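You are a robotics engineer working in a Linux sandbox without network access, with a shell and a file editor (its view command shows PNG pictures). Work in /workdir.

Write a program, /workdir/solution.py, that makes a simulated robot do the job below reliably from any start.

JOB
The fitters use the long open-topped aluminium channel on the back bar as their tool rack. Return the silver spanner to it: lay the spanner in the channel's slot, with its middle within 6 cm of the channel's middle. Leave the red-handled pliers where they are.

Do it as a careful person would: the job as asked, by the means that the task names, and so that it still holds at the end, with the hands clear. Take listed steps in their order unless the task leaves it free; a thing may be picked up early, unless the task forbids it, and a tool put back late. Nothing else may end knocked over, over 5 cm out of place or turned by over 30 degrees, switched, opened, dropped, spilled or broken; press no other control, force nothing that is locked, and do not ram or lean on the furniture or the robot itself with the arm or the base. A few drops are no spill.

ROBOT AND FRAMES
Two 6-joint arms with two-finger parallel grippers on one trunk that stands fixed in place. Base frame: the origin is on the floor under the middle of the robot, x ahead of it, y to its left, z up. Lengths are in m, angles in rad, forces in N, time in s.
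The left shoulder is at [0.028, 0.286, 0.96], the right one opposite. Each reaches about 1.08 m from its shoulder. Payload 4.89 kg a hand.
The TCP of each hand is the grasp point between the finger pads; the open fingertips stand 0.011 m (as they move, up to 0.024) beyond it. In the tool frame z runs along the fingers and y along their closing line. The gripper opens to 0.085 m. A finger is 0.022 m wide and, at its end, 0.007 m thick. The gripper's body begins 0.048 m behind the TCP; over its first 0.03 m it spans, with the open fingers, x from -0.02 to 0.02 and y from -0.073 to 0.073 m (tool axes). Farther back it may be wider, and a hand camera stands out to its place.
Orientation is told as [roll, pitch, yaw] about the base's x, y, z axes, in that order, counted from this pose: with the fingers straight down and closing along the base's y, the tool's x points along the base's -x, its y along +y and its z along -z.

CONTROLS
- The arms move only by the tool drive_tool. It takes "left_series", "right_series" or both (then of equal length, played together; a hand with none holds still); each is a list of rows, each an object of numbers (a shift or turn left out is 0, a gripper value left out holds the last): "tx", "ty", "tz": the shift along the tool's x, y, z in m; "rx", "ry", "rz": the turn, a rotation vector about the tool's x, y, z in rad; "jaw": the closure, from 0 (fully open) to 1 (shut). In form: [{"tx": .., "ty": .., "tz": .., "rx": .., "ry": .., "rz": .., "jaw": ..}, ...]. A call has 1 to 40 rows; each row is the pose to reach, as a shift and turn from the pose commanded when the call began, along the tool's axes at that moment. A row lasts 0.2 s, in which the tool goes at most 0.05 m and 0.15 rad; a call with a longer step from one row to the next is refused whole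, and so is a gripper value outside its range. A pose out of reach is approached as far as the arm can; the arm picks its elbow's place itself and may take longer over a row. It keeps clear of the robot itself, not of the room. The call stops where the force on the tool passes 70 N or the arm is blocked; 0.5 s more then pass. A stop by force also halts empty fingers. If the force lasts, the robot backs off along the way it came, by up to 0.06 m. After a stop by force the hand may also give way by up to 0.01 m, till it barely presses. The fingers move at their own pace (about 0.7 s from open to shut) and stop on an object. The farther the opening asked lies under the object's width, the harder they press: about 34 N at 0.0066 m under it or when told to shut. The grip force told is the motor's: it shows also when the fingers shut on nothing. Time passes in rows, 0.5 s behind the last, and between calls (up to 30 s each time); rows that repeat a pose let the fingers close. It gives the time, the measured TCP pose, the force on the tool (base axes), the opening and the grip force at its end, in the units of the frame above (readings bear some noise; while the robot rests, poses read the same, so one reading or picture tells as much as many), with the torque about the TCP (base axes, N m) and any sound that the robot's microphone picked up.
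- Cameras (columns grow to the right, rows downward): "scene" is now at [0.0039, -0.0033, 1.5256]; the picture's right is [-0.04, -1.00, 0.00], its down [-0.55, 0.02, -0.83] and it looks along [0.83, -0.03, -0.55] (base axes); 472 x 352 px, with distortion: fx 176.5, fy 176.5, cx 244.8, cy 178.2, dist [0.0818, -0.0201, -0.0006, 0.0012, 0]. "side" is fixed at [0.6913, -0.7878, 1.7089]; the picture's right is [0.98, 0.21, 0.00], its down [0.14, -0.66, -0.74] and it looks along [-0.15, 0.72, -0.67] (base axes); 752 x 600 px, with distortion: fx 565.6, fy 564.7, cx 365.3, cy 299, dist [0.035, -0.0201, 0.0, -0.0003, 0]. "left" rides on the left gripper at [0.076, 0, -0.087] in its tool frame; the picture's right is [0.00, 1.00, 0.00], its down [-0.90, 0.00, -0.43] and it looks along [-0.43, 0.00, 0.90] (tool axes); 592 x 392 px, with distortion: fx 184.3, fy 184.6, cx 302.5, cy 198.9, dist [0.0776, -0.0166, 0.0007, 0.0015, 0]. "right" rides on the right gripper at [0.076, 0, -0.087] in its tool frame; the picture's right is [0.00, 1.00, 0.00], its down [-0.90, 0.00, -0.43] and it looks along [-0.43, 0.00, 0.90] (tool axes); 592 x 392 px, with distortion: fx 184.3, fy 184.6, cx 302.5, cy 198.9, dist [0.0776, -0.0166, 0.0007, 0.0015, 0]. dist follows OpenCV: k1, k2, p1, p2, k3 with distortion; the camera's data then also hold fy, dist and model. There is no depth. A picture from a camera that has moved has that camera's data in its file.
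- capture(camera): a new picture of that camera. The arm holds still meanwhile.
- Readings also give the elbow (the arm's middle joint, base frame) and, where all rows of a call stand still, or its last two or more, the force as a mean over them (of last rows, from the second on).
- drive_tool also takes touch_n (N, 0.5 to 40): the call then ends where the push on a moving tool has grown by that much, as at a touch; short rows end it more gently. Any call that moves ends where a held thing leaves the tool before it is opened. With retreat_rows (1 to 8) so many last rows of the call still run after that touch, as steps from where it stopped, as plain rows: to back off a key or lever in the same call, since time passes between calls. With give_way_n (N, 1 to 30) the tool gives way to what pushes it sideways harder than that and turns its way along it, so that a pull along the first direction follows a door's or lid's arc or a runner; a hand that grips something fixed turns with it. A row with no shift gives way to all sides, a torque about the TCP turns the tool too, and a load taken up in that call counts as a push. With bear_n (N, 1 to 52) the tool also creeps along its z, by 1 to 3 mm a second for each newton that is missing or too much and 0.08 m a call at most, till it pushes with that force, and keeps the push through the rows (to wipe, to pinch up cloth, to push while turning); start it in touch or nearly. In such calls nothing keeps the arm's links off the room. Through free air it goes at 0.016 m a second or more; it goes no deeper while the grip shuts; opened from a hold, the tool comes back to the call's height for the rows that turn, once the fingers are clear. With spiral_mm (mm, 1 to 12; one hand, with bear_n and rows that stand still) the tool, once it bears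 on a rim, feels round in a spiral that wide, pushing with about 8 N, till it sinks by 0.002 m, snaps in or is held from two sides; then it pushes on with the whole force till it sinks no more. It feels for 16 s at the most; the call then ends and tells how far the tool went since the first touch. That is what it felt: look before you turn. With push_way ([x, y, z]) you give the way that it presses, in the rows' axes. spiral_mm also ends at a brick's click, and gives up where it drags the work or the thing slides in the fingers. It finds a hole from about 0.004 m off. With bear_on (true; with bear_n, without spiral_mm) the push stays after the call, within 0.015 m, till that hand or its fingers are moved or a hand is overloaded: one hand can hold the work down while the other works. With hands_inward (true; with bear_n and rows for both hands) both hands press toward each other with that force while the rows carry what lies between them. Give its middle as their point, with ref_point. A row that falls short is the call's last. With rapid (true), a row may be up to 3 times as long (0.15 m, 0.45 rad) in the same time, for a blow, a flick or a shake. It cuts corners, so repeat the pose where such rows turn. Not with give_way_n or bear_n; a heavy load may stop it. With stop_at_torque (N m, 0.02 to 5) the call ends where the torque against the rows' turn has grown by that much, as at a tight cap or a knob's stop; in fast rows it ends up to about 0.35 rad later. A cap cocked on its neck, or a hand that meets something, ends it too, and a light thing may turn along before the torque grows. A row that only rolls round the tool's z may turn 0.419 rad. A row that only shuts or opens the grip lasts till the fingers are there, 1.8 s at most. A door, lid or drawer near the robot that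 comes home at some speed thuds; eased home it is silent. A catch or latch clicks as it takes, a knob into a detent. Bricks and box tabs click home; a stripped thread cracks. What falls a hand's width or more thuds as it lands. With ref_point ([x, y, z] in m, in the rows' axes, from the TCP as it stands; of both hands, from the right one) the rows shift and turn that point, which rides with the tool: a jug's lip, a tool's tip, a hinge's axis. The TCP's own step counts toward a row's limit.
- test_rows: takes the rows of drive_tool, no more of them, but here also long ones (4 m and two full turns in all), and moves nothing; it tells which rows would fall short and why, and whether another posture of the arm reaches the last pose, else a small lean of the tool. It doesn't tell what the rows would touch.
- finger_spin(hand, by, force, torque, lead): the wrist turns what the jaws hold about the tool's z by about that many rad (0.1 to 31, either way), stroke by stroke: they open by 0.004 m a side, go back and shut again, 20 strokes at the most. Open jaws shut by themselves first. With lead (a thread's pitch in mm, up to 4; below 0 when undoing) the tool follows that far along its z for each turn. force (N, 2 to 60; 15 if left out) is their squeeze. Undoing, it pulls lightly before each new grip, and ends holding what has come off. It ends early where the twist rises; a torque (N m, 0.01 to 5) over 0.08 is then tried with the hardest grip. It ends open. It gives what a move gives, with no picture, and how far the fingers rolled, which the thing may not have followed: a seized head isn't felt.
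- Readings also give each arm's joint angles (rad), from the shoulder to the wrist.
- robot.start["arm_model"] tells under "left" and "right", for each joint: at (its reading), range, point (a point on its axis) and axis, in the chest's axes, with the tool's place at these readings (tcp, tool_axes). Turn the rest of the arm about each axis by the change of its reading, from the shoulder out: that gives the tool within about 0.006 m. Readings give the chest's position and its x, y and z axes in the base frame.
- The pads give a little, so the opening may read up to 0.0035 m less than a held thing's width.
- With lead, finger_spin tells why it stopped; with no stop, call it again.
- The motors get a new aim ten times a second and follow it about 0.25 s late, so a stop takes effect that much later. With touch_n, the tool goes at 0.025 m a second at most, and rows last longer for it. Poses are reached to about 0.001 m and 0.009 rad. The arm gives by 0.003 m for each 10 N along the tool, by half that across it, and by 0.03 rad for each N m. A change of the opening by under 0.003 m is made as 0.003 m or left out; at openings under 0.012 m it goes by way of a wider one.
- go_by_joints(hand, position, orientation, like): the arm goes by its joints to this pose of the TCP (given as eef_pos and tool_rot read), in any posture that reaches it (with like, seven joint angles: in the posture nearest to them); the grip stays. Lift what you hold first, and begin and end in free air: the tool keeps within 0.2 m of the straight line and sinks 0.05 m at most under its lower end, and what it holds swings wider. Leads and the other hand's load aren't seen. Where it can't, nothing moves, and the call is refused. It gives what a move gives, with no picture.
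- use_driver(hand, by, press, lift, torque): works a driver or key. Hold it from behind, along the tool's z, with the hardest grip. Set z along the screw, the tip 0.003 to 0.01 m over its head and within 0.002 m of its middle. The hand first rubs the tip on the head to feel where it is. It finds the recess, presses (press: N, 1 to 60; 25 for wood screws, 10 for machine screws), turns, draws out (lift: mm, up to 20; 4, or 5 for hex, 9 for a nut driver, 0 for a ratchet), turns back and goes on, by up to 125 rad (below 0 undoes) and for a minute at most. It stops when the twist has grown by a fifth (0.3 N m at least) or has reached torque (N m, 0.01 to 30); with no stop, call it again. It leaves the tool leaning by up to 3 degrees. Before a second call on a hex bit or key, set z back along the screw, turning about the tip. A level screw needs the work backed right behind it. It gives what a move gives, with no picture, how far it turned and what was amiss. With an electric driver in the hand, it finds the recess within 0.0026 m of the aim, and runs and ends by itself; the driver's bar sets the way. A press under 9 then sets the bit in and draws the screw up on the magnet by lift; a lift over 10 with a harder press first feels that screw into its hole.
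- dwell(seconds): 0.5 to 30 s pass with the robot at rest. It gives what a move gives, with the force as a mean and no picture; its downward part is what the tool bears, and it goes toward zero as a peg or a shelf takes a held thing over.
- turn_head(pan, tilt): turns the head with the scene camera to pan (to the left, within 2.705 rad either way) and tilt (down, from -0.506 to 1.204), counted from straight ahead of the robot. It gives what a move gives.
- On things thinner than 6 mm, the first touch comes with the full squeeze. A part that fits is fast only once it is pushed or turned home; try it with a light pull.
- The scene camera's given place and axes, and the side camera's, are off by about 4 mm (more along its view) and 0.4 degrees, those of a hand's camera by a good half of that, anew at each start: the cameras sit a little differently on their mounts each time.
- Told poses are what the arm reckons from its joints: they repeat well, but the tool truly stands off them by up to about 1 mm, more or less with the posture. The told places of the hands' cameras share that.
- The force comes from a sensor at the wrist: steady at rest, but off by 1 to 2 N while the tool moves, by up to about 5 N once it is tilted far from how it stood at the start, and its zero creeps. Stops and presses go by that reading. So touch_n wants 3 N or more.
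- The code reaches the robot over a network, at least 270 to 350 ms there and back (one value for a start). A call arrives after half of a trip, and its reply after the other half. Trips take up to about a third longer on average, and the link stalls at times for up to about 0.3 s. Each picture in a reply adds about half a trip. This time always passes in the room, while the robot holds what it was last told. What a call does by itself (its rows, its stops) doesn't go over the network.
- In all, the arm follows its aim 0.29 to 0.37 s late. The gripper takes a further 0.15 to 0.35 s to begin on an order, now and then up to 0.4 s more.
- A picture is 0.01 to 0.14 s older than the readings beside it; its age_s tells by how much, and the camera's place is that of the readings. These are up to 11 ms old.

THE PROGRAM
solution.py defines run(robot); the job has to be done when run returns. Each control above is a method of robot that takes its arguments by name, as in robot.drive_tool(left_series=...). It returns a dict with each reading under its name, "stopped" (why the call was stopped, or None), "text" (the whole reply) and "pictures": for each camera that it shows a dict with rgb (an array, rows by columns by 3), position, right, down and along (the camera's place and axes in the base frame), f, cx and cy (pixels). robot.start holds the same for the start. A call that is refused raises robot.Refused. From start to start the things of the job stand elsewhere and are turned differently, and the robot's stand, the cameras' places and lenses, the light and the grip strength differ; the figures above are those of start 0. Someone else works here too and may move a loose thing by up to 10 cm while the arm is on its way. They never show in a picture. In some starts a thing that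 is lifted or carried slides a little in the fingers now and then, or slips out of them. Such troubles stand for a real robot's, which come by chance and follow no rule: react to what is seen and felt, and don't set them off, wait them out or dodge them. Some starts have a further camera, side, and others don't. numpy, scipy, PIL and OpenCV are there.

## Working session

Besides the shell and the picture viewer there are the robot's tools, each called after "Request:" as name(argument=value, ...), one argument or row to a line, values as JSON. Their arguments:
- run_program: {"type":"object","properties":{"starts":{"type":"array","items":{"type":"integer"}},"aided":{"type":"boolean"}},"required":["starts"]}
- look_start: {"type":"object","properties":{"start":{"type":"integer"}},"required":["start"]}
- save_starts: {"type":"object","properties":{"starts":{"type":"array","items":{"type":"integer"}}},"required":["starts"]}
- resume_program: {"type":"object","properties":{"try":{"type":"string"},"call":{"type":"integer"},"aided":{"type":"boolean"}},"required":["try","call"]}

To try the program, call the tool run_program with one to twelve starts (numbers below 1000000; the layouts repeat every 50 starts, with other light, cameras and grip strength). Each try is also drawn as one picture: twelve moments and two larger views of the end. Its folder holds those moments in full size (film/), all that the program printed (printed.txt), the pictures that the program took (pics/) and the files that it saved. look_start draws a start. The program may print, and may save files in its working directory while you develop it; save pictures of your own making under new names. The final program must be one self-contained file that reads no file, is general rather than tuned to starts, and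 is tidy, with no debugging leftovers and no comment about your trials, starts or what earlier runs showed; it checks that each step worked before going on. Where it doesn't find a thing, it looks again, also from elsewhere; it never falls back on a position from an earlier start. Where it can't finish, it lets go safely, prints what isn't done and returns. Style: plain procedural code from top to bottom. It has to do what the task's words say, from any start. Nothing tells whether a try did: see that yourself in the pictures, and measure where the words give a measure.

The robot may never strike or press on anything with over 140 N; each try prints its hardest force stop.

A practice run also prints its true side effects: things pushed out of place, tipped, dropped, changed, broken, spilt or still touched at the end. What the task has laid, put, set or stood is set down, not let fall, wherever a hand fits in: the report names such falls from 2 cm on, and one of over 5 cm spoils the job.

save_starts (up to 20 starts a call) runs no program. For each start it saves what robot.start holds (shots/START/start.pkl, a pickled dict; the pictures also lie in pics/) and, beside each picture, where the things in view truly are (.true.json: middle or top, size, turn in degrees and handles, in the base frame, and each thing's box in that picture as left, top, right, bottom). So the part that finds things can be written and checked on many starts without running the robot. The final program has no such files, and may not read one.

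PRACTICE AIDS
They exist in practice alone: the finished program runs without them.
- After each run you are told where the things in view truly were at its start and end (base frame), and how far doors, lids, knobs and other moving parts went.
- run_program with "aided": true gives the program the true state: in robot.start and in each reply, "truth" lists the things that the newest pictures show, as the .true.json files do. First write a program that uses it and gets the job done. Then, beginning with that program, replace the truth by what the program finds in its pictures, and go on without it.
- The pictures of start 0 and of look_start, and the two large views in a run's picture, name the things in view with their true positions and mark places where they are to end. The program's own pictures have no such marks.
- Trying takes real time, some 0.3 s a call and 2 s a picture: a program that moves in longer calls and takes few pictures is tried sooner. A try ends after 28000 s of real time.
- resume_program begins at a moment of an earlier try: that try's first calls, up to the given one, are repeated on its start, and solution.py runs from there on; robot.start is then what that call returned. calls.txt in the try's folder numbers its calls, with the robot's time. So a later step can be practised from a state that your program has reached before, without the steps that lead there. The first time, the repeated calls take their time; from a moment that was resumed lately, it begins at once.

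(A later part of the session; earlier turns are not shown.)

```bash
cd /workdir && cp dev/main.py solution.py && python3 -c "import solution; print('ok')" && wc -l solution.py && sed -n 1,330p solution.py
```

```text
ok
936 solution.py
"""Returns the silver spanner to the slot of the aluminium channel.

The hand cameras find the counter, the channel and the spanner. One hand takes
the spanner by its shank, lines it up with the slot by sight, lowers it until the
fingers rest on the rims, and lets go. Each step is checked; after a miss or a
slip the spanner is looked for again.

A spanner pose is (x, y, z, yaw, pitch, roll) of its middle, with its x towards
the open jaw. Channel coordinates are (along, across, height): from the channel's
middle, across counted towards the robot and height from the counter.
"""
from types import SimpleNamespace

import cv2
import numpy as np
from scipy.spatial.transform import Rotation

HANDS = {"left": 1, "right": -1}
UP = np.array([0.0, 0.0, 1.0])
TOOL_DOWN = np.diag([-1.0, 1.0, -1.0])

# The arm: tool to wrist, the wrist's two offsets, and the longest useful shoulder-to-wrist stretch.
TOOL_LENGTH, WRIST_LINK, WRIST_OFFSET, FULL_STRETCH = 0.242, 0.100, 0.134, 0.808
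# The nearly shut fingers: a thin pad at the tip, and a thicker back from a step above it.
FINGERTIP, FINGER_HALF, PAD_THICKNESS, BACK_THICKNESS, BACK_STEP = 0.0235, 0.011, 0.007, 0.0125, 0.005
FULL_OPENING, GRIP_OPENING, RELEASE_OPENING = 0.085, 0.029, 0.0178

CHANNEL_LENGTH, CHANNEL_HALF, SLOT_HALF = 0.77, 0.020, 0.017
CHANNEL_HEIGHT, CHANNEL_FLOOR = 0.024, 0.003
SPANNER_HALF, SHANK_HEIGHT, SHANK_OFFSET, STANDING_HEIGHT = 0.087, 0.004, -0.0006, 0.018
RESTING_HEIGHTS = [SHANK_HEIGHT, 0.016, 0.028]        # flat, propped on a rim, across the rims
JAW_AND_RING = np.array([[0.072, 0.0007, 0.0], [-0.076, -0.0005, 0.0]])

PARK_HEIGHT = 0.22        # fingertips over the counter when the hand is out of the way,
LOOK_HEIGHT = 0.087       # for a close look,
CARRY_HEIGHT = 0.036      # and while carrying
LANE = 0.10               # distance from the channel at which the spanner is carried
MIDDLE_TOLERANCE = 0.045
FAINT_MATCH, CLEAR_MATCH = 0.27, 0.40
TOUCH_N, DRAG_N = 4, 8


# ---------------------------------------------------------------- geometry

def wrap(angle):
    return (angle + np.pi) % (2 * np.pi) - np.pi


def heading(angle):
    return np.array([np.cos(angle), np.sin(angle), 0.0])


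def channel_axes(job):
    across = heading(job.angle + np.pi / 2)
    return np.array([heading(job.angle), across if across @ job.middle < 0 else -across, UP])


def on_channel(job, along, across, height):
    return job.middle + job.top * UP + np.array([along, across, height]) @ channel_axes(job)


def channel_coordinates(job, points):
    return (points - on_channel(job, 0, 0, 0)) @ channel_axes(job).T


def at_height(job, point, height):
    return np.array([point[0], point[1], job.top + height])


def spanner_axes(poses):
    return Rotation.from_euler("xyz", poses[..., [5, 4, 3]]).as_matrix()


def on_spanner(pose, points):
    return pose[:3] + np.asarray(points) @ spanner_axes(pose).T


# ---------------------------------------------------------------- the arms

def tool_axes(yaw, lean):
    return (Rotation.from_rotvec(lean) * Rotation.from_euler("z", yaw)).as_matrix() @ TOOL_DOWN


def arm_posture(job, hand, tip, axes=TOOL_DOWN):
    """The direction of the arm and its shoulder-to-wrist stretch with the fingertips at tip."""
    base = np.add(job.readings["arm_model"][hand]["point"][0], job.readings["chest position"])
    wrist = tip - (TOOL_LENGTH + FINGERTIP) * axes[:, 2] - base
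    offset = np.arcsin(min(WRIST_OFFSET / np.hypot(wrist[0], wrist[1]), 1))
    direction = np.arctan2(wrist[1], wrist[0]) + HANDS[hand] * offset
    link = np.cross(axes[:, 2], heading(direction + np.pi / 2))
    wrist = wrist - WRIST_LINK * link / np.linalg.norm(link)
    return direction, np.hypot(wrist @ heading(direction), wrist[2])


def lean_to_reach(job, hand, tip, about=None, lean=np.zeros(3)):
    """Adds to lean the least outward tilt, about a given axis if any, that brings tip within reach."""
    axis = heading(arm_posture(job, hand, tip)[0] - np.pi / 2)
    if about is not None:
        axis = about * np.copysign(1, about @ axis)
    for angle in np.arange(0, 0.6, 0.005):
        if arm_posture(job, hand, tip, tool_axes(0, lean + angle * axis))[1] < FULL_STRETCH:
            break
    return lean + angle * axis


def hand_pose(job, hand):
    """Fingertip position, tool axes, yaw and lean as last read."""
    axes = Rotation.from_euler("xyz", job.readings[hand + "_tool_rot"]).as_matrix() @ TOOL_DOWN
    tilt = np.cross(-UP, axes[:, 2])
    lean = tilt / np.sinc(np.arcsin(min(np.linalg.norm(tilt), 1)) / np.pi)
    level = Rotation.from_rotvec(-lean).as_matrix() @ axes @ TOOL_DOWN
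    tip = np.array(job.readings[hand + "_eef_pos"]) + FINGERTIP * axes[:, 2]
    return SimpleNamespace(tip=tip, axes=axes, yaw=np.arctan2(level[1, 0], level[0, 0]), lean=lean)


def wrist_turn(job, hand, tip, yaw):
    return wrap(yaw - arm_posture(job, hand, tip)[0])


def is_holding(job, hand):
    return 0.006 < job.readings[hand + "_opening"] < 0.020 and job.readings[hand + "_grip_force"] > 5


def drive(job, hand, rows, **options):
    carrying = is_holding(job, hand) and "jaw" not in rows[0]
    reply = job.robot.drive_tool(**{hand + "_series": rows}, **options)
    job.readings.update(reply)
    if carrying and not is_holding(job, hand):
        print("The spanner slipped out of the fingers; looking for it again.")
    return reply["stopped"] is None


def closure(opening):
    return float(np.clip(1 - opening / FULL_OPENING, 0, 1))


def move(job, hand, tip, yaw=None, lean=None, opening=None, step=0.04, **options):
    """Takes the fingertips along a straight line; False if the move was stopped on the way."""
    start = hand_pose(job, hand)
    lean = lean_to_reach(job, hand, tip) if lean is None else lean
    turn = 0.0
    if yaw is not None:
        turn = (arm_posture(job, hand, tip)[0] + wrist_turn(job, hand, tip, yaw)
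                - arm_posture(job, hand, start.tip)[0] - wrist_turn(job, hand, start.tip, start.yaw))
    count = int(max(np.linalg.norm(tip - start.tip) / step, (abs(turn) + np.linalg.norm(lean - start.lean)) / 0.12)) + 1
    for first in range(0, count, 24):
        now = hand_pose(job, hand)
        rows = []
        for share in np.arange(first + 1, min(first + 24, count) + 1) / count:
            axes = tool_axes(start.yaw + share * turn, start.lean + share * (lean - start.lean))
            shift = start.tip + share * (tip - start.tip) - now.tip - FINGERTIP * (axes - now.axes)[:, 2]
            values = [*(shift @ now.axes), *Rotation.from_matrix(now.axes.T @ axes).as_rotvec()]
            rows.append(dict(zip(("tx", "ty", "tz", "rx", "ry", "rz"), map(float, values))))
            if opening is not None:
                rows[-1]["jaw"] = closure(opening)
        if not drive(job, hand, rows, **options):
            return False
    return True


def lower(job, hand, height):
    """Feels straight down to a height over the counter; True if something was touched first."""
    now = hand_pose(job, hand)
    return not move(job, hand, at_height(job, now.tip, height), lean=now.lean, step=0.003, touch_n=TOUCH_N)


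def rise(job, hand, height):
    now = hand_pose(job, hand)
    if now.tip[2] < job.top + height - 0.003:
        move(job, hand, at_height(job, now.tip, height), step=0.012)


def set_opening(job, hand, opening):
    drive(job, hand, [{"jaw": closure(opening)}] * 3)


def work_with(job, hand):
    """Parks the other hand out of the way."""
    if job.hand != hand:
        other = "left" if hand == "right" else "right"
        rise(job, other, LOOK_HEIGHT)
        move(job, other, np.array([0.40, 0.58 * HANDS[other], job.top + PARK_HEIGHT]), 0.0, opening=FULL_OPENING)
        job.hand = hand


# ---------------------------------------------------------------- pictures

# One finger's outline in the hand camera, shut and open, in focal lengths from the picture's centre.
FINGER_SHUT = np.array([(0, 23), (10, 22), (20, 28), (26, 55), (56, 61), (70, 70), (230, 195),
                        (0, 195), (0, 150), (4, 150), (4, 90), (0, 60)]) / 184
FINGER_OPEN = np.array([(67, 30), (78, 30), (98, 44), (126, 77), (195, 96), (215, 109), (295, 195),
                        (0, 195), (0, 130), (80, 130), (92, 105), (67, 55)]) / 184


def blur(image, sigma):
    return cv2.GaussianBlur(image, (0, 0), sigma)


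def sample(image, pixels):
    return cv2.remap(image, np.float32(pixels), None, cv2.INTER_LINEAR, borderValue=0)


def make_view(picture, opening):
    """The picture with its log brightness and a mask of what the gripper leaves free."""
    view = dict(picture)
    view["shade"] = blur(np.log(np.asarray(picture["rgb"], np.float32).mean(2) + 20), 0.6)
    free = np.zeros_like(view["shade"])
    free[1:-1, 1:-1] = 1
    finger = FINGER_SHUT + (FINGER_OPEN - FINGER_SHUT) * opening / FULL_OPENING
    for side in (-1, 1):
        cv2.fillPoly(free, [np.int32(finger * [side, 1] * view["f"] + [view["cx"], view["cy"]])], 0)
    view["free"] = cv2.erode(free, np.ones((11, 11), np.uint8))
    return view


def take_view(job, hand):
    return make_view(job.robot.capture(camera=hand)["pictures"][hand], job.readings[hand + "_opening"])


def corrected(job, hand, view):
    """The view with its camera moved to where the calibration puts it, and with the counter's height."""
    sideways, seen_top = job.calibration[hand]
    position = view["position"] + sideways * view["right"] + (job.top - seen_top) * UP
    return {**view, "position": position, "top": job.top}


def look(job, hand):
    return corrected(job, hand, take_view(job, hand))


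def project(view, points):
    ray = points - view["position"]
    depth = ray @ view["along"]
    x, y = (ray @ view[axis] / np.maximum(depth, 1e-4) for axis in ("right", "down"))
    k1, k2, p1, p2, k3 = view.get("dist", np.zeros(5))
    r2 = x * x + y * y
    gain = 1 + r2 * (k1 + r2 * (k2 + r2 * k3))
    u = view["f"] * (x * gain + 2 * p1 * x * y + p2 * (r2 + 2 * x * x)) + view["cx"]
    v = view.get("fy", view["f"]) * (y * gain + p1 * (r2 + 2 * y * y) + 2 * p2 * x * y) + view["cy"]
    return np.where(((depth > 0.01) & (r2 < 3.5))[..., None], np.stack([u, v], -1), -99)


def level_grid(centre, angle, along, across):
    return centre + along[:, None, None] * heading(angle) + across[None, :, None] * heading(angle + np.pi / 2)


def steps(half, cell):
    return np.arange(-round(half / cell), round(half / cell) + 1) * cell


def from_above(view, grid):
    """Log brightness at the grid's points, and which of them the camera sees."""
    pixels = project(view, grid)
    return sample(view["shade"], pixels), np.float32(sample(view["free"], pixels) > 0.99)


def grain(view, grid):
    """Fine detail at the grid's points, without the slow changes of the light."""
    shade, seen = from_above(view, grid)
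    fine, coarse = (blur(shade * seen, sigma) / np.maximum(blur(seen, sigma), 1e-3) for sigma in (1, 4))
    return (fine - coarse) * seen, seen


def camera_offset(view):
    """How far the camera sits to the right of its told place, from the symmetry of the open fingers."""
    f, finger_depth = view["f"], 0.10
    slope = np.tanh(cv2.Sobel(view["shade"], cv2.CV_32F, 1, 0))
    spread, rows = np.meshgrid(np.arange(0.33 * f, 0.62 * f), view["cy"] + np.arange(0.12 * f, 0.38 * f))
    middles = view["cx"] + steps(12, 0.1)
    likeness = []
    for middle in middles:
        left, right = (sample(slope, np.dstack([middle + side * spread, rows])) for side in (-1, 1))
        likeness.append((left * right).sum())
    return (view["cx"] - middles[np.argmin(likeness)]) / f * finger_depth


def counter_height(first, second):
    """The height at which the counter's grain coincides in two views of one camera, or None."""
    eye = (first["position"] + second["position"]) / 2
    heights = eye[2] - np.arange(0.15, 0.5, 0.002)
    scores = []
    for z in heights:
        grid = level_grid(np.array([eye[0] + 0.2, eye[1], z]), 0, steps(0.25, 0.003), steps(0.3, 0.003))
        (one, seen_one), (two, seen_two) = grain(first, grid), grain(second, grid)
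        plain = np.float32(cv2.dilate(np.maximum(np.abs(one), np.abs(two)), np.ones((9, 9), np.uint8)) < 0.08)
        one, two = (image * plain * seen_one * seen_two for image in (one, two))
        scores.append((one * two).sum() / np.sqrt((one * one).sum() * (two * two).sum() + 1e-3))
    scores = np.array(scores)
    if scores.max() < 0.35:
        return None
    return np.average(heights, weights=np.clip(scores - 0.9 * scores.max(), 0, None))


# ---------------------------------------------------------------- seeing the channel

def channel_shades(across, eye_across, eye_height):
    """Expected log brightness along the sight lines through points across the channel at rim height."""
    slant = (across - eye_across) / eye_height
    at_floor = across + slant * (CHANNEL_HEIGHT - CHANNEL_FLOOR)
    at_counter = across + slant * CHANNEL_HEIGHT
    slot, rim = np.abs(across) < SLOT_HALF, np.abs(across) < CHANNEL_HALF
    floor = slot & (np.abs(at_floor) < SLOT_HALF)
    outer_wall = (np.abs(at_counter) < CHANNEL_HALF) | (at_counter * across < 0)
    return np.float32(np.select([floor, slot, rim, outer_wall], [-0.2, -1.0, 0.0, -0.6], 0.0))


def channel_response(view, centre, angle, along, margin, cell):
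    """How well the channel's cross-section matches, and whether it is seen, by place along and shift across a line."""
    rim = centre + CHANNEL_HEIGHT * UP
    section, shifts = steps(0.064, cell), steps(margin, cell)
    pad = len(section) // 2
    shade, seen = from_above(view, level_grid(rim, angle, along, steps((pad + len(shifts) // 2) * cell, cell)))
    eye = (view["position"] - rim) @ np.array([heading(angle + np.pi / 2), UP]).T
    pixel = max(np.linalg.norm(eye) / view["f"] / cell, 1.0)
    soften = cv2.getGaussianKernel(2 * int(3 * pixel) + 1, pixel, cv2.CV_32F).T
    model = np.gradient(cv2.filter2D(channel_shades(section, *eye)[None], -1, soften), axis=1)
    peak, energy = np.abs(model).max(), (model ** 2).sum()
    seen = cv2.erode(seen, np.ones(soften.shape, np.uint8))
    slope = peak * np.tanh(np.gradient(cv2.filter2D(shade, -1, soften), axis=1) / peak) * seen
    near_edges = cv2.dilate(np.float32(np.abs(model) > 0.05 * peak), np.ones((1, 4 * int(pixel) + 1), np.uint8))
    match = cv2.filter2D(slope, -1, model) / np.sqrt(energy * (cv2.filter2D(slope ** 2, -1, near_edges) + 0.1 * energy))
    cover = np.float32(cv2.filter2D(seen, -1, model ** 2 / energy) > 0.55)
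    return (match * cover)[:, pad:-pad], cover[:, pad:-pad]


def fit_channel(view, centre, angle, along, margin, cell, turning=True):
    """Refines a guessed centre line; also gives the match and the cover at each place along it."""
    for margin in (margin, 6 * cell):
        match, cover = channel_response(view, centre, angle, along, margin, cell)
        columns, rows = np.meshgrid(np.arange(match.shape[1]), np.arange(len(along)))
```

```bash
cd /workdir && sed -n 330,640p solution.py
```

```text
        columns, rows = np.meshgrid(np.arange(match.shape[1]), np.arange(len(along)))
        turns = steps(margin if turning else 0, cell / 2) / along[-1]
        lines = [np.dstack([columns + turn * along[:, None] / cell, rows]) for turn in turns]
        totals = np.array([sample(match * np.abs(match), line).sum(0) for line in lines])
        best, shift = np.unravel_index(totals.argmax(), totals.shape)
        centre = centre + steps(margin, cell)[shift] * heading(angle + np.pi / 2)
        angle += np.arctan(turns[best])
    return centre, angle, sample(match, lines[best])[:, shift], sample(cover, lines[best])[:, shift]


def channel_guesses(views, top):
    """Long dark bands with brighter counter on both sides, as (centre, angle)."""
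    cell, eye = 0.005, np.mean([view["position"] for view in views], 0)
    centre, span = np.array([eye[0] + 0.2, eye[1], top]), steps(0.75, cell)
    maps = [from_above(view, level_grid(centre + CHANNEL_HEIGHT / 2 * UP, 0, span, span)) for view in views]
    size = len(span)
    bands = []
    for angle in np.radians(np.arange(0, 180, 2)):
        turn = cv2.getRotationMatrix2D((size // 2, size // 2), -np.degrees(angle), 1)
        votes = 0
        for images in maps:
            shade, seen = (cv2.warpAffine(image, turn, (size, size)) for image in images)
            before, after = (np.roll(cv2.blur(shade, (3, 3)), shift, 1) for shift in (11, -11))
            darkness = np.minimum(before, after) - cv2.blur(shade, (9, 3)) - 0.5 * np.abs(before - after)
            votes = votes + np.clip(darkness - 0.1, -0.1, 0.3) * (cv2.blur(seen, (25, 3)) > 0.99)
        votes = cv2.blur(votes, (1, round(CHANNEL_LENGTH / cell)), borderType=cv2.BORDER_CONSTANT)
        for _ in range(2):
            i, j = np.unravel_index(votes.argmax(), votes.shape)
            bands.append((votes[i, j], centre + span[i] * heading(angle) + span[j] * heading(angle + np.pi / 2), angle))
            votes[:, max(j - 10, 0):j + 11] = -1
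    guesses = []
    for _, place, angle in sorted(bands, key=lambda band: -band[0]):
        if all(abs((place - p) @ heading(a + np.pi / 2)) > 0.05 or abs(np.sin(angle - a)) > 0.15 for p, a in guesses):
            guesses.append((place, angle))
    return guesses[:3]


def find_channel(views, top):
    """Middle and angle of the channel, or None unless both its section and its ends show clearly."""
    along = steps(0.7, 0.004)
    inside = np.float32(np.abs(along[:, None] - along) < CHANNEL_LENGTH / 2)
    found, best_gain = None, 40
    for centre, angle in channel_guesses(views, top):
        fits = [fit_channel(view, centre, angle, along, 0.03, 0.001) for view in views]
        centres, angles, matches, covers = zip(*fits)
        weights = np.clip(np.sum(matches, 1), 1e-3, None) ** 2
        evidence = np.sum(matches, 0) - 0.35 * np.sum(covers, 0)
        gain = inside @ evidence - (1 - inside) @ np.clip(evidence, 0, None)
        likely = along[gain > gain.max() - 1.5]
        if gain.max() > best_gain and np.ptp(likely) < 0.04:
            angle, best_gain = np.average(angles, weights=weights), gain.max()
            found = np.average(centres, 0, weights) + likely.mean() * heading(angle), angle
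    return found


def refit_channel(job, view, spanner, shifts=(0, -0.02, 0.02), turning=True, least=0.53):
    """Corrects the channel's line from a close view, leaving out what the spanner hides; False if it is not there."""
    hidden = np.zeros_like(view["free"])
    pixels = project(view, on_spanner(spanner, SPANNER_EDGES[0]))
    for parts in ((0,), (1, 2), (3, 4)):
        cv2.fillConvexPoly(hidden, cv2.convexHull(np.int32(pixels[np.isin(SPANNER_PART, parts)])), 1)
    view = {**view, "free": view["free"] * (1 - cv2.dilate(hidden, np.ones((5, 5), np.uint8)))}
    place = channel_coordinates(job, spanner[:3])[0]
    for shift in shifts:
        centre, angle, match, cover = fit_channel(view, on_channel(job, place, shift, 0), job.angle,
                                                  steps(0.16, 0.004), 0.016, 0.0004, turning)
        clearest = np.sort(match)[-max(int(cover.sum() / 3), 6):]
        if clearest.mean() > least:
            job.middle, job.angle = (centre - place * heading(angle)) * [1, 1, 0], angle
            return True
    return False


# ---------------------------------------------------------------- seeing the spanner

def outline(millimetres, height, spacing=2.5):
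    """Starts and ends of short even pieces of a line on the spanner, in metres."""
    points = np.array(millimetres, float)
    run = np.r_[0, np.cumsum(np.linalg.norm(np.diff(points, axis=0), axis=1))]
    at = np.linspace(0, run[-1], int(run[-1] / spacing) + 2)
    ends = np.stack([np.interp(at, run, points[:, 0]), np.interp(at, run, points[:, 1]), height + 0 * at], 1) / 1000
    return np.stack([ends[:-1], ends[1:]])


CIRCLE = np.array([heading(angle)[:2] for angle in np.linspace(0, 2 * np.pi, 25)])
SHANK = np.hstack([outline([(-64, 5.5), (0, 5.2), (40, 5.3), (58, 6.5)], 1, 5),
                   outline([(-64, -6), (0, -6.3), (40, -7.3), (60, -9.7)], 1, 5)])
JAW = np.hstack([outline([(60, 7), (62.5, 10.5), (66, 13), (72, 14.6), (78, 13.5), (83, 10.5)], 0),
                 outline([(82, 10.3), (68.5, 6.7), (67.5, 0.5), (71.8, -7.5), (86, -3.4)], 1),
                 outline([(87, -5.5), (83, -10.2), (78, -12.6), (72, -13.2), (66, -12.2), (63, -10.3)], 0)])
RING = np.hstack([outline(CIRCLE * radius + [-76, -0.5], 3) for radius in (10.8, 6.7)])
SPANNER_EDGES = np.hstack([SHANK, JAW, RING])
# Five parts are scored: the shank, and the crosswise and the lengthwise edges of the jaw and of the ring.
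LENGTHWISE = np.abs(SPANNER_EDGES[1] - SPANNER_EDGES[0]).argmax(1) == 0
SPANNER_PART = np.repeat([-1, 1, 3], [SHANK.shape[1], JAW.shape[1], RING.shape[1]]) + LENGTHWISE
PART_WEIGHTS = np.float32([(SPANNER_PART == part) / (SPANNER_PART == part).sum() for part in range(5)])


def edge_field(shade, free, soft):
    """Edge directions as doubled-angle vectors, so that bright and dark chrome look alike."""
    gx, gy = cv2.Sobel(shade, cv2.CV_32F, 1, 0) / 8, cv2.Sobel(shade, cv2.CV_32F, 0, 1) / 8
    weight = free / (gx * gx + gy * gy + soft * soft)
    return np.dstack([(gx * gx - gy * gy) * weight, 2 * gx * gy * weight])


def blend(parts):
    """One score from those of the parts; the poorest part counts heavily."""
    return (parts[0] + parts.sum(0)) / 9 + parts.min(0) / 3


def part_scores(view, field, poses):
    points = np.einsum("nij,epj->enpi", spanner_axes(poses), SPANNER_EDGES, optimize=True) + poses[:, None, :3]
    first, second = project(view, points)
    du, dv = np.moveaxis(second - first, -1, 0)
    edges = sample(field, (first + second) / 2)
    match = (edges[..., 0] * (dv * dv - du * du) - edges[..., 1] * 2 * du * dv) / (du * du + dv * dv + 1e-9)
    return PART_WEIGHTS @ (match + 0.15 * (1 - sample(view["free"], (first + second) / 2))).T


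def fit_spanner(view, pose, spread):
    """Refines a pose by matching the outline; spread says how far each number may be off. Gives pose and score."""
    random = np.random.default_rng(0)
    edges = edge_field(view["shade"], view["free"], 0.03)
    pixel = np.linalg.norm(pose[:3] - view["position"]) / view["f"]
    for scale, soften in ((1, 0.002), (0.6, 0.0015), (0.3, 0.001), (0.15, 0.0005)):
        field = blur(edges, max(soften / pixel, 0.6))
        for _ in range(4):
            poses = pose + random.normal(size=(200, 6)) * spread * scale * random.uniform(0.1, 0.7, (200, 1))
            poses[0] = pose
            # Neither end can lie under the counter.
            poses[:, 2] = np.maximum(poses[:, 2], view["top"] + SHANK_HEIGHT + JAW_AND_RING[0, 0] * np.abs(poses[:, 4]))
            parts = part_scores(view, field, poses)
            best = (parts[0] + parts.sum(0)).argmax()
            pose = poses[best]
    return pose, blend(parts[:, best])


def spanner_guesses(view, centre, reach, count):
    """Level poses at the height of centre at which the outline roughly matches, with their scores."""
    cell, pad = 0.002, 46
    span = steps(reach + pad * cell, cell / 2)
    grid = level_grid(centre, 0, span, span)
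    shade, seen = from_above(view, grid)
    field = blur(edge_field(shade, cv2.erode(seen, np.ones((3, 3), np.uint8)), 0.025), 1.5)[::2, ::2]
    layers = [field @ np.float32([np.cos(angle), -np.sin(angle)]) for angle in np.arange(16) * np.pi / 8]
    grid = grid[::2, ::2][pad:-pad, pad:-pad]
    size = len(grid)
    best, best_yaw = np.full((size, size), -1.0), np.zeros((size, size))
    for yaw in np.radians(np.arange(0, 360, 3)):
        first, second = SPANNER_EDGES @ Rotation.from_euler("z", yaw).as_matrix().T
        directions = np.int32(np.round(np.arctan2(*(second - first).T[1::-1]) * 16 / np.pi)) % 16
        rows, columns = np.int32(np.round((first + second).T[:2] / 2 / cell)) + pad
        parts = np.zeros((5, size, size), np.float32)
        for part, direction, i, j in zip(SPANNER_PART, directions, rows, columns):
            parts[part] += layers[direction][i:i + size, j:j + size]
        score = blend(parts * PART_WEIGHTS.max(1)[:, None, None])
        best_yaw[score > best] = yaw
        best = np.maximum(best, score)
    guesses = []
    for _ in range(count):
        i, j = np.unravel_index(best.argmax(), best.shape)
        guesses.append((np.r_[grid[i, j], best_yaw[i, j], 0, 0], best[i, j]))
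        best[max(i - 8, 0):i + 9, max(j - 8, 0):j + 9] = -1
    return guesses


def off_counter(job, view, pose, counter_shade):
    """Whether a pose away from the channel has a dark side, as whatever shows past the counter's edge has."""
    shade, seen = from_above(view, level_grid(pose[:3], pose[3], steps(0.06, 0.01), np.array([-0.02, 0.02])))
    darkness = (np.maximum(counter_shade - shade, 0) * seen).mean(0).max()
    return darkness > 0.3 and abs(channel_coordinates(job, pose[:3])[1]) > 0.06


def find_spanner(job, view, centre, reach, heights):
    """Fitted poses and their scores, best first, for a spanner at one of these heights, either face up."""
    guesses = [guess for height in heights for guess in spanner_guesses(view, at_height(job, centre, height), reach, 4)]
    spread = [0.004, 0.004, 0.004, 0.04, 0.06 * (len(heights) > 1), 0]
    fits = [fit_spanner(view, pose + [0, 0, 0, 0, 0, roll], spread)
            for pose, _ in sorted(guesses, key=lambda guess: -guess[1])[:4] for roll in (0, np.pi)]
    shade, seen = from_above(view, level_grid(at_height(job, centre, 0), 0, steps(reach, 0.01), steps(reach, 0.01)))
    counter_shade = np.percentile(shade * seen, 80)
    fits = [(pose, score - 0.1 * off_counter(job, view, pose, counter_shade)) for pose, score in fits]
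    return sorted(fits, key=lambda fit: -fit[1])


def find_standing(job, view, place):
    """Pose and score of a spanner on its edge by the channel: a thin bar that, unlike the walls, has two ends."""
    cell, piece, border = 0.001, 33, 130
    along, across = steps(0.26, cell), steps(0.08, cell)
    grid = level_grid(on_channel(job, place, 0, STANDING_HEIGHT), job.angle, along, across)
    shade, seen = from_above(view, grid)
    seen = cv2.erode(seen, np.ones((3, 3), np.uint8)) * (np.abs(place + along[:, None]) < CHANNEL_LENGTH / 2 - 0.03)
    edges = cv2.blur(np.clip(edge_field(shade, seen, 0.04)[..., 0], 0, None), (3, 9))
    walls = np.float32(np.percentile(edges + 1 - seen, 20, axis=0, keepdims=True))
    edges = np.clip(edges - cv2.dilate(walls, np.ones((1, 3), np.uint8)), 0, None)
    columns, rows = np.meshgrid(np.arange(len(across)), np.arange(len(along)))
    fits = []
    for turn in steps(0.2, 0.01):
        pieces = cv2.blur(sample(edges, np.dstack([columns + turn * along[:, None] / cell, rows])), (3, piece))
        parts = np.array([np.roll(pieces, index * piece, 0)[border:-border] for index in range(-2, 3)])
        score = (parts.mean(0) + parts.min(0)) / 2
        i, j = np.unravel_index(score.argmax(), score.shape)
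        middle = grid[border + i, j] + turn * along[border + i] * heading(job.angle + np.pi / 2)
        fits.append((np.r_[middle, job.angle + turn, 0, np.pi / 2], score[i, j]))
    return max(fits, key=lambda fit: fit[1])


# ---------------------------------------------------------------- the steps of the job

def survey(job):
    """Looks over the counter with both hands, from further places if need be, until the channel is found."""
    for ahead, aside in ((0.52, 0.0), (0.62, 0.0), (0.44, 0.0), (0.56, 0.12), (0.56, -0.12)):
        if job.hand:
            rise(job, job.hand, LOOK_HEIGHT)
        order = sorted(HANDS, key=lambda hand: hand != job.hand)
        job.hand = None
        views = {hand: [] for hand in HANDS}
        for spacing in (0.30, 0.16):
            for hand in order:
                tip = np.array([ahead, aside + spacing * HANDS[hand], 1.25])
                move(job, hand, tip, 0.0, np.array([0, -0.17, 0]), FULL_OPENING)
            for hand in order:
                views[hand].append(take_view(job, hand))
        if not job.calibration:
            tops = {hand: counter_height(*views[hand]) for hand in HANDS}
            if None in tops.values() or abs(tops["left"] - tops["right"]) > 0.025:
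                continue
            job.top = np.mean(list(tops.values()))
            job.calibration = {hand: (np.mean([camera_offset(view) for view in views[hand]]), tops[hand])
                               for hand in HANDS}
        job.views = [corrected(job, hand, view) for hand in HANDS for view in views[hand]]
        found = find_channel(job.views, job.top)
        if found:
            job.middle, job.angle = found[0] * [1, 1, 0], found[1]
            return True
    return False


def places_to_search(job):
    """Likely spanner poses in the survey's pictures, then a sweep of the counter about the channel."""
    fits = []
    for view in job.views:
        for pose, score in find_spanner(job, view, view["position"] + [0.2, 0, 0], 0.3, [SHANK_HEIGHT]):
            on_line = abs(channel_coordinates(job, pose[:3])[1]) < 0.04
            fits.append((pose, score - 0.1 * on_line))
    places = []
    for pose, score in sorted(fits, key=lambda fit: -fit[1]):
        if score > FAINT_MATCH and all(np.linalg.norm(pose[:3] - other[:3]) > 0.08 for other in places):
            places.append(pose)
    sweep = [np.r_[on_channel(job, along, across, SHANK_HEIGHT), job.angle, 0, 0]
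             for across in (0.02, 0.2) for along in (0, 0.18, 0.36, -0.18, -0.36)]
    return places[:3] + sweep


def choose_hand(job, place):
    """The hand to take the spanner from a place, and whether it can also bring it to the slot."""
    take = {hand: arm_posture(job, hand, at_height(job, place, 0))[1] for hand in HANDS}
    bring = {hand: arm_posture(job, hand, on_channel(job, 0, 0, CARRY_HEIGHT))[1] for hand in HANDS}
    bringers = [hand for hand in HANDS if bring[hand] <= max(FULL_STRETCH + 0.017, min(bring.values()))]
    able = [hand for hand in bringers if take[hand] <= max(FULL_STRETCH + 0.007, min(take.values()))]
    if able:
        return min(able, key=lambda hand: (hand != job.hand, max(take[hand], bring[hand]))), True
    return min(take, key=take.get), False


def grip_yaw(job, hand, spanner):
    """The hand's yaw along the spanner, with the camera over the jaw if the wrist allows."""
    if abs(wrist_turn(job, hand, spanner[:3], spanner[3] + np.pi)) < 2.75:
        return spanner[3] + np.pi
    return spanner[3]


def look_over(job, guess):
    """Brings the better placed hand over a guessed pose; gives that hand and its view."""
    hand = choose_hand(job, guess)[0]
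    work_with(job, hand)
    rise(job, hand, CARRY_HEIGHT)
    move(job, hand, at_height(job, guess, LOOK_HEIGHT), grip_yaw(job, hand, guess), opening=FULL_OPENING)
    return hand, look(job, hand)


def look_across(job, hand):
    """A view from a quarter turn round, where the chrome mirrors other light."""
    now = hand_pose(job, hand)
    move(job, hand, now.tip, now.yaw - np.copysign(np.pi / 2, wrist_turn(job, hand, now.tip, now.yaw)))
    return look(job, hand)


def inspect(job, guess):
    """Follows up a guess with close looks until the spanner lies under the hand; gives its pose or None."""
    for _ in range(5):
        hand, view = look_over(job, guess)
        spanner, score = find_spanner(job, view, guess, 0.15, RESTING_HEIGHTS)[0]
        settled = np.linalg.norm(spanner[:2] - guess[:2]) < 0.025 and abs(wrap(spanner[3] - guess[3])) < 0.3
        if settled and FAINT_MATCH < score < CLEAR_MATCH:
            spanner, score = find_spanner(job, look_across(job, hand), guess, 0.15, RESTING_HEIGHTS)[0]
            settled = np.linalg.norm(spanner[:2] - guess[:2]) < 0.025
        if score < (CLEAR_MATCH if settled else FAINT_MATCH):
            return None
        if settled and choose_hand(job, spanner)[0] == hand:
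            by_channel = (np.abs(channel_coordinates(job, spanner[:3]))[:2] < [0.3, 0.07]).all()
            return spanner if not by_channel or refit_channel(job, view, spanner) else None
        guess = spanner
    return None


def channel_height_at(job, points):
    along, across, _ = np.abs(channel_coordinates(job, points)).T
    heights = np.select([across < SLOT_HALF - 0.002, across < CHANNEL_HALF + 0.002], [CHANNEL_FLOOR, CHANNEL_HEIGHT], 0)
    return heights * (along < CHANNEL_LENGTH / 2 + 0.015)
```

```bash
cd /workdir && sed -n 640,960p solution.py
```

```text
def plan_grip(job, spanner):
    """A place along the shank and an opening at which the fingers get down beside it, or None."""
    plans = []
    for place in steps(0.05, 0.005):
        point = on_spanner(spanner, [place, 0, 0])
        for opening in (GRIP_OPENING, 0.021):
            floor = 0
            for thickness, relief in ((PAD_THICKNESS, 0), (BACK_THICKNESS, BACK_STEP)):
                span = steps(opening / 2 + thickness, 0.0005)
                footprint = level_grid(point, spanner[3], steps(FINGER_HALF, 0.001), span)
                floor = max(floor, channel_height_at(job, footprint.reshape(-1, 3)).max() - relief)
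            shortfall = floor - max(point[2] - job.top - SHANK_HEIGHT, 0)
            failures = sum(np.linalg.norm((point - other)[:2]) < 0.022 and opening >= width
                           for other, width in job.failed_grips)
            if shortfall < 0.005:
                plans.append((abs(place) - opening + 10 * max(shortfall, 0) + 0.1 * failures, place, opening))
    return min(plans)[1:] if plans else None


def touch_down(job, hand, along, across):
    """Lowers the shut fingertips, closing along the channel, at a place by it; gives the height at which they touch."""
    point = on_channel(job, along, across, CARRY_HEIGHT)
    yaw = min(job.angle - np.pi / 2, job.angle + np.pi / 2, key=lambda yaw: abs(wrist_turn(job, hand, point, yaw)))
    move(job, hand, at_height(job, point, LOOK_HEIGHT), yaw, opening=0)
    move(job, hand, point + 0.01 * UP, yaw, step=0.02)
    lower(job, hand, 0)
    return hand_pose(job, hand).tip[2] - job.top


def lies_in_slot(job, hand, spanner):
    """Whether the spanner lies between the walls and under the rims. A doubtful height is corrected by touch."""
    ends = channel_coordinates(job, on_spanner(spanner, JAW_AND_RING))
    if (np.abs(ends[:, :2]) > [CHANNEL_LENGTH / 2, 0.010]).any():
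        return False
    if ends[:, 2].max() < 0.016:
        return True
    along, _, seen = ends.mean(0) + 0.75 * (ends[ends[:, 2].argmax()] - ends.mean(0))
    felt = touch_down(job, hand, along, 0) - SHANK_HEIGHT
    rise(job, hand, LOOK_HEIGHT)
    spanner[2] += felt - seen
    return felt < 0.014


def drag_sideways(job, hand, spanner):
    """Draws the shank away from the channel's wall under the shut fingertips; False if they do not feel it."""
    along, across, _ = channel_coordinates(job, spanner[:3])
    if abs(across) < CHANNEL_HALF:
        start, way, floor = 0.004, -0.008, CHANNEL_FLOOR
    else:
        start, way, floor = max(abs(across), CHANNEL_HALF + FINGER_HALF + 0.005), 0.04, 0
    if not 0.002 < touch_down(job, hand, along, np.sign(across) * start) - floor < CHANNEL_HEIGHT - 0.003:
        return False
    now = hand_pose(job, hand)
    move(job, hand, now.tip + np.sign(across) * way * channel_axes(job)[1], lean=now.lean, step=0.004, bear_n=DRAG_N)
    return True


def tip_over(job):
    """Looks along the channel for the spanner standing on its edge, and draws it flat; False if it is not there."""
    last = channel_coordinates(job, job.last_seen[:3])[0]
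    for place in np.clip(last + np.array([0, 0.1, -0.1]), -0.25, 0.25):
        guess = np.r_[on_channel(job, place, 0.02, STANDING_HEIGHT), job.angle, 0, np.pi / 2]
        hand, view = look_over(job, guess)
        if refit_channel(job, view, guess):
            spanner, score = find_standing(job, view, place)
            if score > 0.3 and drag_sideways(job, hand, spanner):
                job.last_seen = spanner
                return True
    return False


def locate_spanner(job):
    """The spanner's pose from a close look: where it was last known, else wherever a search leads."""
    if job.last_seen is not None:
        for attempt in range(4):
            spanner = inspect(job, job.last_seen)
            if spanner is not None:
                return spanner
            if attempt == 3 or not tip_over(job):
                break
        if not survey(job):
            return None
    for guess in places_to_search(job):
        spanner = inspect(job, guess)
        if spanner is not None:
            return spanner
    return None


def push_to_middle(job, hand, spanner):
    """Pushes the spanner along the slot from its outer end."""
    along = channel_coordinates(job, spanner[:3])[0]
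    side = np.sign(along)
    if touch_down(job, hand, along + side * (SPANNER_HALF + 0.02), 0) < CHANNEL_FLOOR + 0.003:
        now = hand_pose(job, hand)
        move(job, hand, now.tip + 0.002 * UP, lean=now.lean)
        goal = on_channel(job, side * (SPANNER_HALF + PAD_THICKNESS), 0, now.tip[2] - job.top + 0.002)
        move(job, hand, goal, step=0.004, touch_n=TOUCH_N)
        job.last_seen[:2] = job.middle[:2]


def pick_up(job, hand, spanner, place, opening):
    """Grips the shank, checking up to the last that it lies between the fingers, and lifts it to carrying height."""
    yaw = grip_yaw(job, hand, spanner)
    spread = [0.006, 0.006, 0.004, 0.05, 0.03, 0]
    point = on_spanner(spanner, [place, SHANK_OFFSET, 0])
    for _ in range(3):
        move(job, hand, point + (CARRY_HEIGHT - SHANK_HEIGHT) * UP, yaw, opening=opening, step=0.02)
        spanner, score = fit_spanner(look(job, hand), spanner, spread)
        if score < 0.25:
            return False
        yaw += wrap(2 * (spanner[3] - yaw)) / 2
        point = on_spanner(spanner, [place, SHANK_OFFSET, 0])
        now = hand_pose(job, hand)
        if (np.abs((point - now.tip) @ now.axes)[:2] < [0.008, 0.003]).all():
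            break

    shank = on_spanner(spanner, np.outer(steps(SPANNER_HALF, 0.002), [1, 0, 0]))
    on_counter = not channel_height_at(job, shank).any()
    move(job, hand, point + 0.025 * UP, yaw, lean_to_reach(job, hand, point), step=0.01, touch_n=TOUCH_N)
    touched = lower(job, hand, -0.014 if on_counter else point[2] - job.top - 0.007)
    now = hand_pose(job, hand)
    spanner, score = fit_spanner(look(job, hand), spanner, spread)
    off_centre = (on_spanner(spanner, [place, SHANK_OFFSET, 0]) - now.tip) @ now.axes[:, 1]
    if score > 0.18 and abs(off_centre) < opening / 2 - 0.004 and now.tip[2] < point[2] + SHANK_HEIGHT + 0.001:
        set_opening(job, hand, 0)
    if not is_holding(job, hand):
        job.failed_grips.append((point, opening))
        set_opening(job, hand, opening)
        return False

    lift = CARRY_HEIGHT + SHANK_HEIGHT - (shank[:, 2].min() - job.top)
    if on_counter and touched and abs(now.tip[2] - job.top) < 0.008:
        job.top, lift, spanner[4] = now.tip[2], CARRY_HEIGHT, 0
    spanner[:3] += now.tip + SHANK_HEIGHT * UP - on_spanner(spanner, [place, SHANK_OFFSET, 0])
    note_grip(job, hand, spanner)
    move(job, hand, now.tip + lift * UP, step=0.01)
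    return is_holding(job, hand)


def note_grip(job, hand, spanner):
    now = hand_pose(job, hand)
    job.grip = SimpleNamespace(middle=(spanner[:3] - now.tip) @ now.axes, axes=now.axes.T @ spanner_axes(spanner))


def held_pose(job, hand):
    """The pose of the spanner as it last sat in the fingers."""
    now = hand_pose(job, hand)
    angles = Rotation.from_matrix(now.axes @ job.grip.axes).as_euler("xyz")
    return np.r_[now.tip + now.axes @ job.grip.middle, angles[::-1]]


def see_held(job, hand, view):
    """Measures how the spanner sits in the fingers; None if it is not seen there."""
    view = {**view, "free": np.ones_like(view["free"])}
    expected = held_pose(job, hand)
    fits = [fit_spanner(view, expected + [0, 0, 0, 0, 0, roll], [0.005, 0.005, 0.004, 0.03, 0.06, 0])
            for roll in (0, np.pi)]
    if all(score < 0.45 for _, score in fits):
        guesses = [expected + np.r_[slide * heading(expected[3]), 0, pitch, 0]
                   for slide in (-0.015, 0, 0.015) for pitch in (-0.2, 0, 0.2)]
        fits += [fit_spanner(view, guess, [0.008, 0.008, 0.005, 0.03, 0.12, 0]) for guess in guesses]
    spanner, score = max(fits, key=lambda fit: fit[1])
    if score < 0.32:
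        return None
    # One camera cannot tell a slight tilt from a change of distance, so only a clear tilt is believed.
    if abs(spanner[4] - expected[4]) < 0.13:
        spanner[[2, 4]] = expected[[2, 4]]
    spanner = fit_spanner(view, spanner, [0.003, 0.003, 0.003, 0.015, 0, 0])[0]
    note_grip(job, hand, spanner)
    return spanner


def carry(job, hand, goal, step):
    """Brings the spanner, level and parallel to the channel, over a point; False if it slipped out."""
    axis = job.grip.axes[:, 0] * np.sign(job.grip.axes[0, 0])
    now = hand_pose(job, hand)
    options = []
    for direction in (job.angle, job.angle + np.pi):
        yaw = direction + np.pi + np.arctan2(axis[1], axis[0])
        levelling = -np.arcsin(axis[2]) * heading(direction + np.pi / 2)
        lean = lean_to_reach(job, hand, at_height(job, goal, CARRY_HEIGHT), heading(job.angle), levelling)
        tip = at_height(job, goal - tool_axes(yaw, lean) @ job.grip.middle, CARRY_HEIGHT)
        turn = wrist_turn(job, hand, tip, yaw)
        cost = abs(turn - wrist_turn(job, hand, now.tip, now.yaw)) + 10 * (abs(turn) > 2.85)
        options.append((cost, tip, yaw, lean))
    _, tip, yaw, lean = min(options, key=lambda option: option[0])
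    move(job, hand, tip, yaw, lean, step=step)
    job.last_seen = held_pose(job, hand)
    return is_holding(job, hand)


def bare_spot(job):
    """A place beside the channel where the survey saw nothing lying and that both hands reach."""
    spots = []
    for across in (LANE, LANE + 0.05):
        for along in steps(0.4, 0.025):
            spot = on_channel(job, along, across, 0)
            grid = level_grid(spot, job.angle, steps(0.11, 0.003), steps(0.033, 0.003))
            details = [np.abs(detail).max() for detail, seen in (grain(view, grid) for view in job.views) if seen.all()]
            stretch = max(arm_posture(job, hand, spot + CARRY_HEIGHT * UP)[1] for hand in HANDS)
            clutter = max(np.median(details) - 0.1, 0) if details else 1
            spots.append((10 * clutter + 20 * max(stretch - FULL_STRETCH, 0) + abs(along) + across, spot))
    return min(spots, key=lambda spot: spot[0])[1]


def let_go(job, hand):
    """Sets down whatever the hand still holds, right where it is."""
    if is_holding(job, hand):
        lower(job, hand, -0.01)
        set_opening(job, hand, GRIP_OPENING)


def slot_misses(job, hand):
    """How far the held spanner's jaw and ring are from the slot's centre line, both seen in one picture."""
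    view = look(job, hand)
    spanner = see_held(job, hand, view)
    # Too little of the channel shows past the spanner to tell its direction anew.
    if spanner is None or not refit_channel(job, view, spanner, (0,), turning=False):
        return None
    return np.abs(channel_coordinates(job, on_spanner(spanner, JAW_AND_RING))[:, 1])


def lay_in_slot(job, hand):
    """Carries the spanner to the slot, lines it up by sight and lets go once it is inside; else keeps hold of it."""
    if not carry(job, hand, on_channel(job, 0, LANE, 0), 0.025):
        return
    view = look(job, hand)
    spanner = see_held(job, hand, view)
    askew = abs(job.grip.axes[2, 0]) > 0.17 or abs(job.grip.middle[0]) > 0.032
    if spanner is None or askew or not refit_channel(job, view, spanner, sorted(steps(0.12, 0.02), key=abs), least=0.7):
        return

    for attempt in range(8):
        misses = slot_misses(job, hand) if carry(job, hand, on_channel(job, 0, 0, 0), 0.02) else None
        if misses is None:
            return
        if (misses > np.array([0.0010, 0.0020]) + 0.0003 * attempt).any():
            continue
        lower(job, hand, CHANNEL_HEIGHT - BACK_STEP - 0.006)
        misses = slot_misses(job, hand) if is_holding(job, hand) else None
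        depth = CHANNEL_HEIGHT - (hand_pose(job, hand).tip[2] - job.top)
        if misses is not None and (misses < [0.0026, 0.005]).all() and depth > 0.0025:
            set_opening(job, hand, RELEASE_OPENING)
        rise(job, hand, CARRY_HEIGHT)
        if not is_holding(job, hand):
            return


def return_spanner(job):
    """Works until the spanner is seen in the middle of the slot. Gives None, or what is not done."""
    for attempt in range(24):
        if attempt % 4 == 0 and not survey(job):
            return "the channel was not found"
        spanner = job.last_seen = locate_spanner(job)
        if spanner is None:
            return "the spanner was not found"
        hand = job.hand

        if lies_in_slot(job, hand, spanner):
            if abs(channel_coordinates(job, spanner[:3])[0]) > MIDDLE_TOLERANCE:
                push_to_middle(job, hand, spanner)
                continue
            if not survey(job):
                return "the spanner is in the slot, but its place there could not be checked"
            distance = np.linalg.norm(spanner[:2] - job.middle[:2])
            if distance < MIDDLE_TOLERANCE:
                print(f"Done: the spanner lies in the slot, {distance * 100:.1f} cm from the channel's middle.")
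                return None
            continue

        grip = plan_grip(job, spanner)
        if grip is None:
            drag_sideways(job, hand, spanner)
        elif pick_up(job, hand, spanner, *grip):
            if choose_hand(job, spanner)[1]:
                lay_in_slot(job, hand)
            # Still held means out of this hand's reach or badly gripped: it is set down and taken afresh.
            if is_holding(job, hand) and carry(job, hand, bare_spot(job), 0.025):
                let_go(job, hand)
    return "the spanner could not be laid in the middle of the slot"


def run(robot):
    job = SimpleNamespace(robot=robot, readings=dict(robot.start), hand=None, top=None, calibration=None, views=[],
                          middle=None, angle=None, last_seen=None, grip=None, failed_grips=[])
    try:
        problem = return_spanner(job)
    except robot.Refused as refusal:
        problem = f"the robot refused a step ({refusal})"
    if problem:
        print(f"Not done: {problem}.")
        if job.hand:
            let_go(job, job.hand)
            rise(job, job.hand, PARK_HEIGHT)
```

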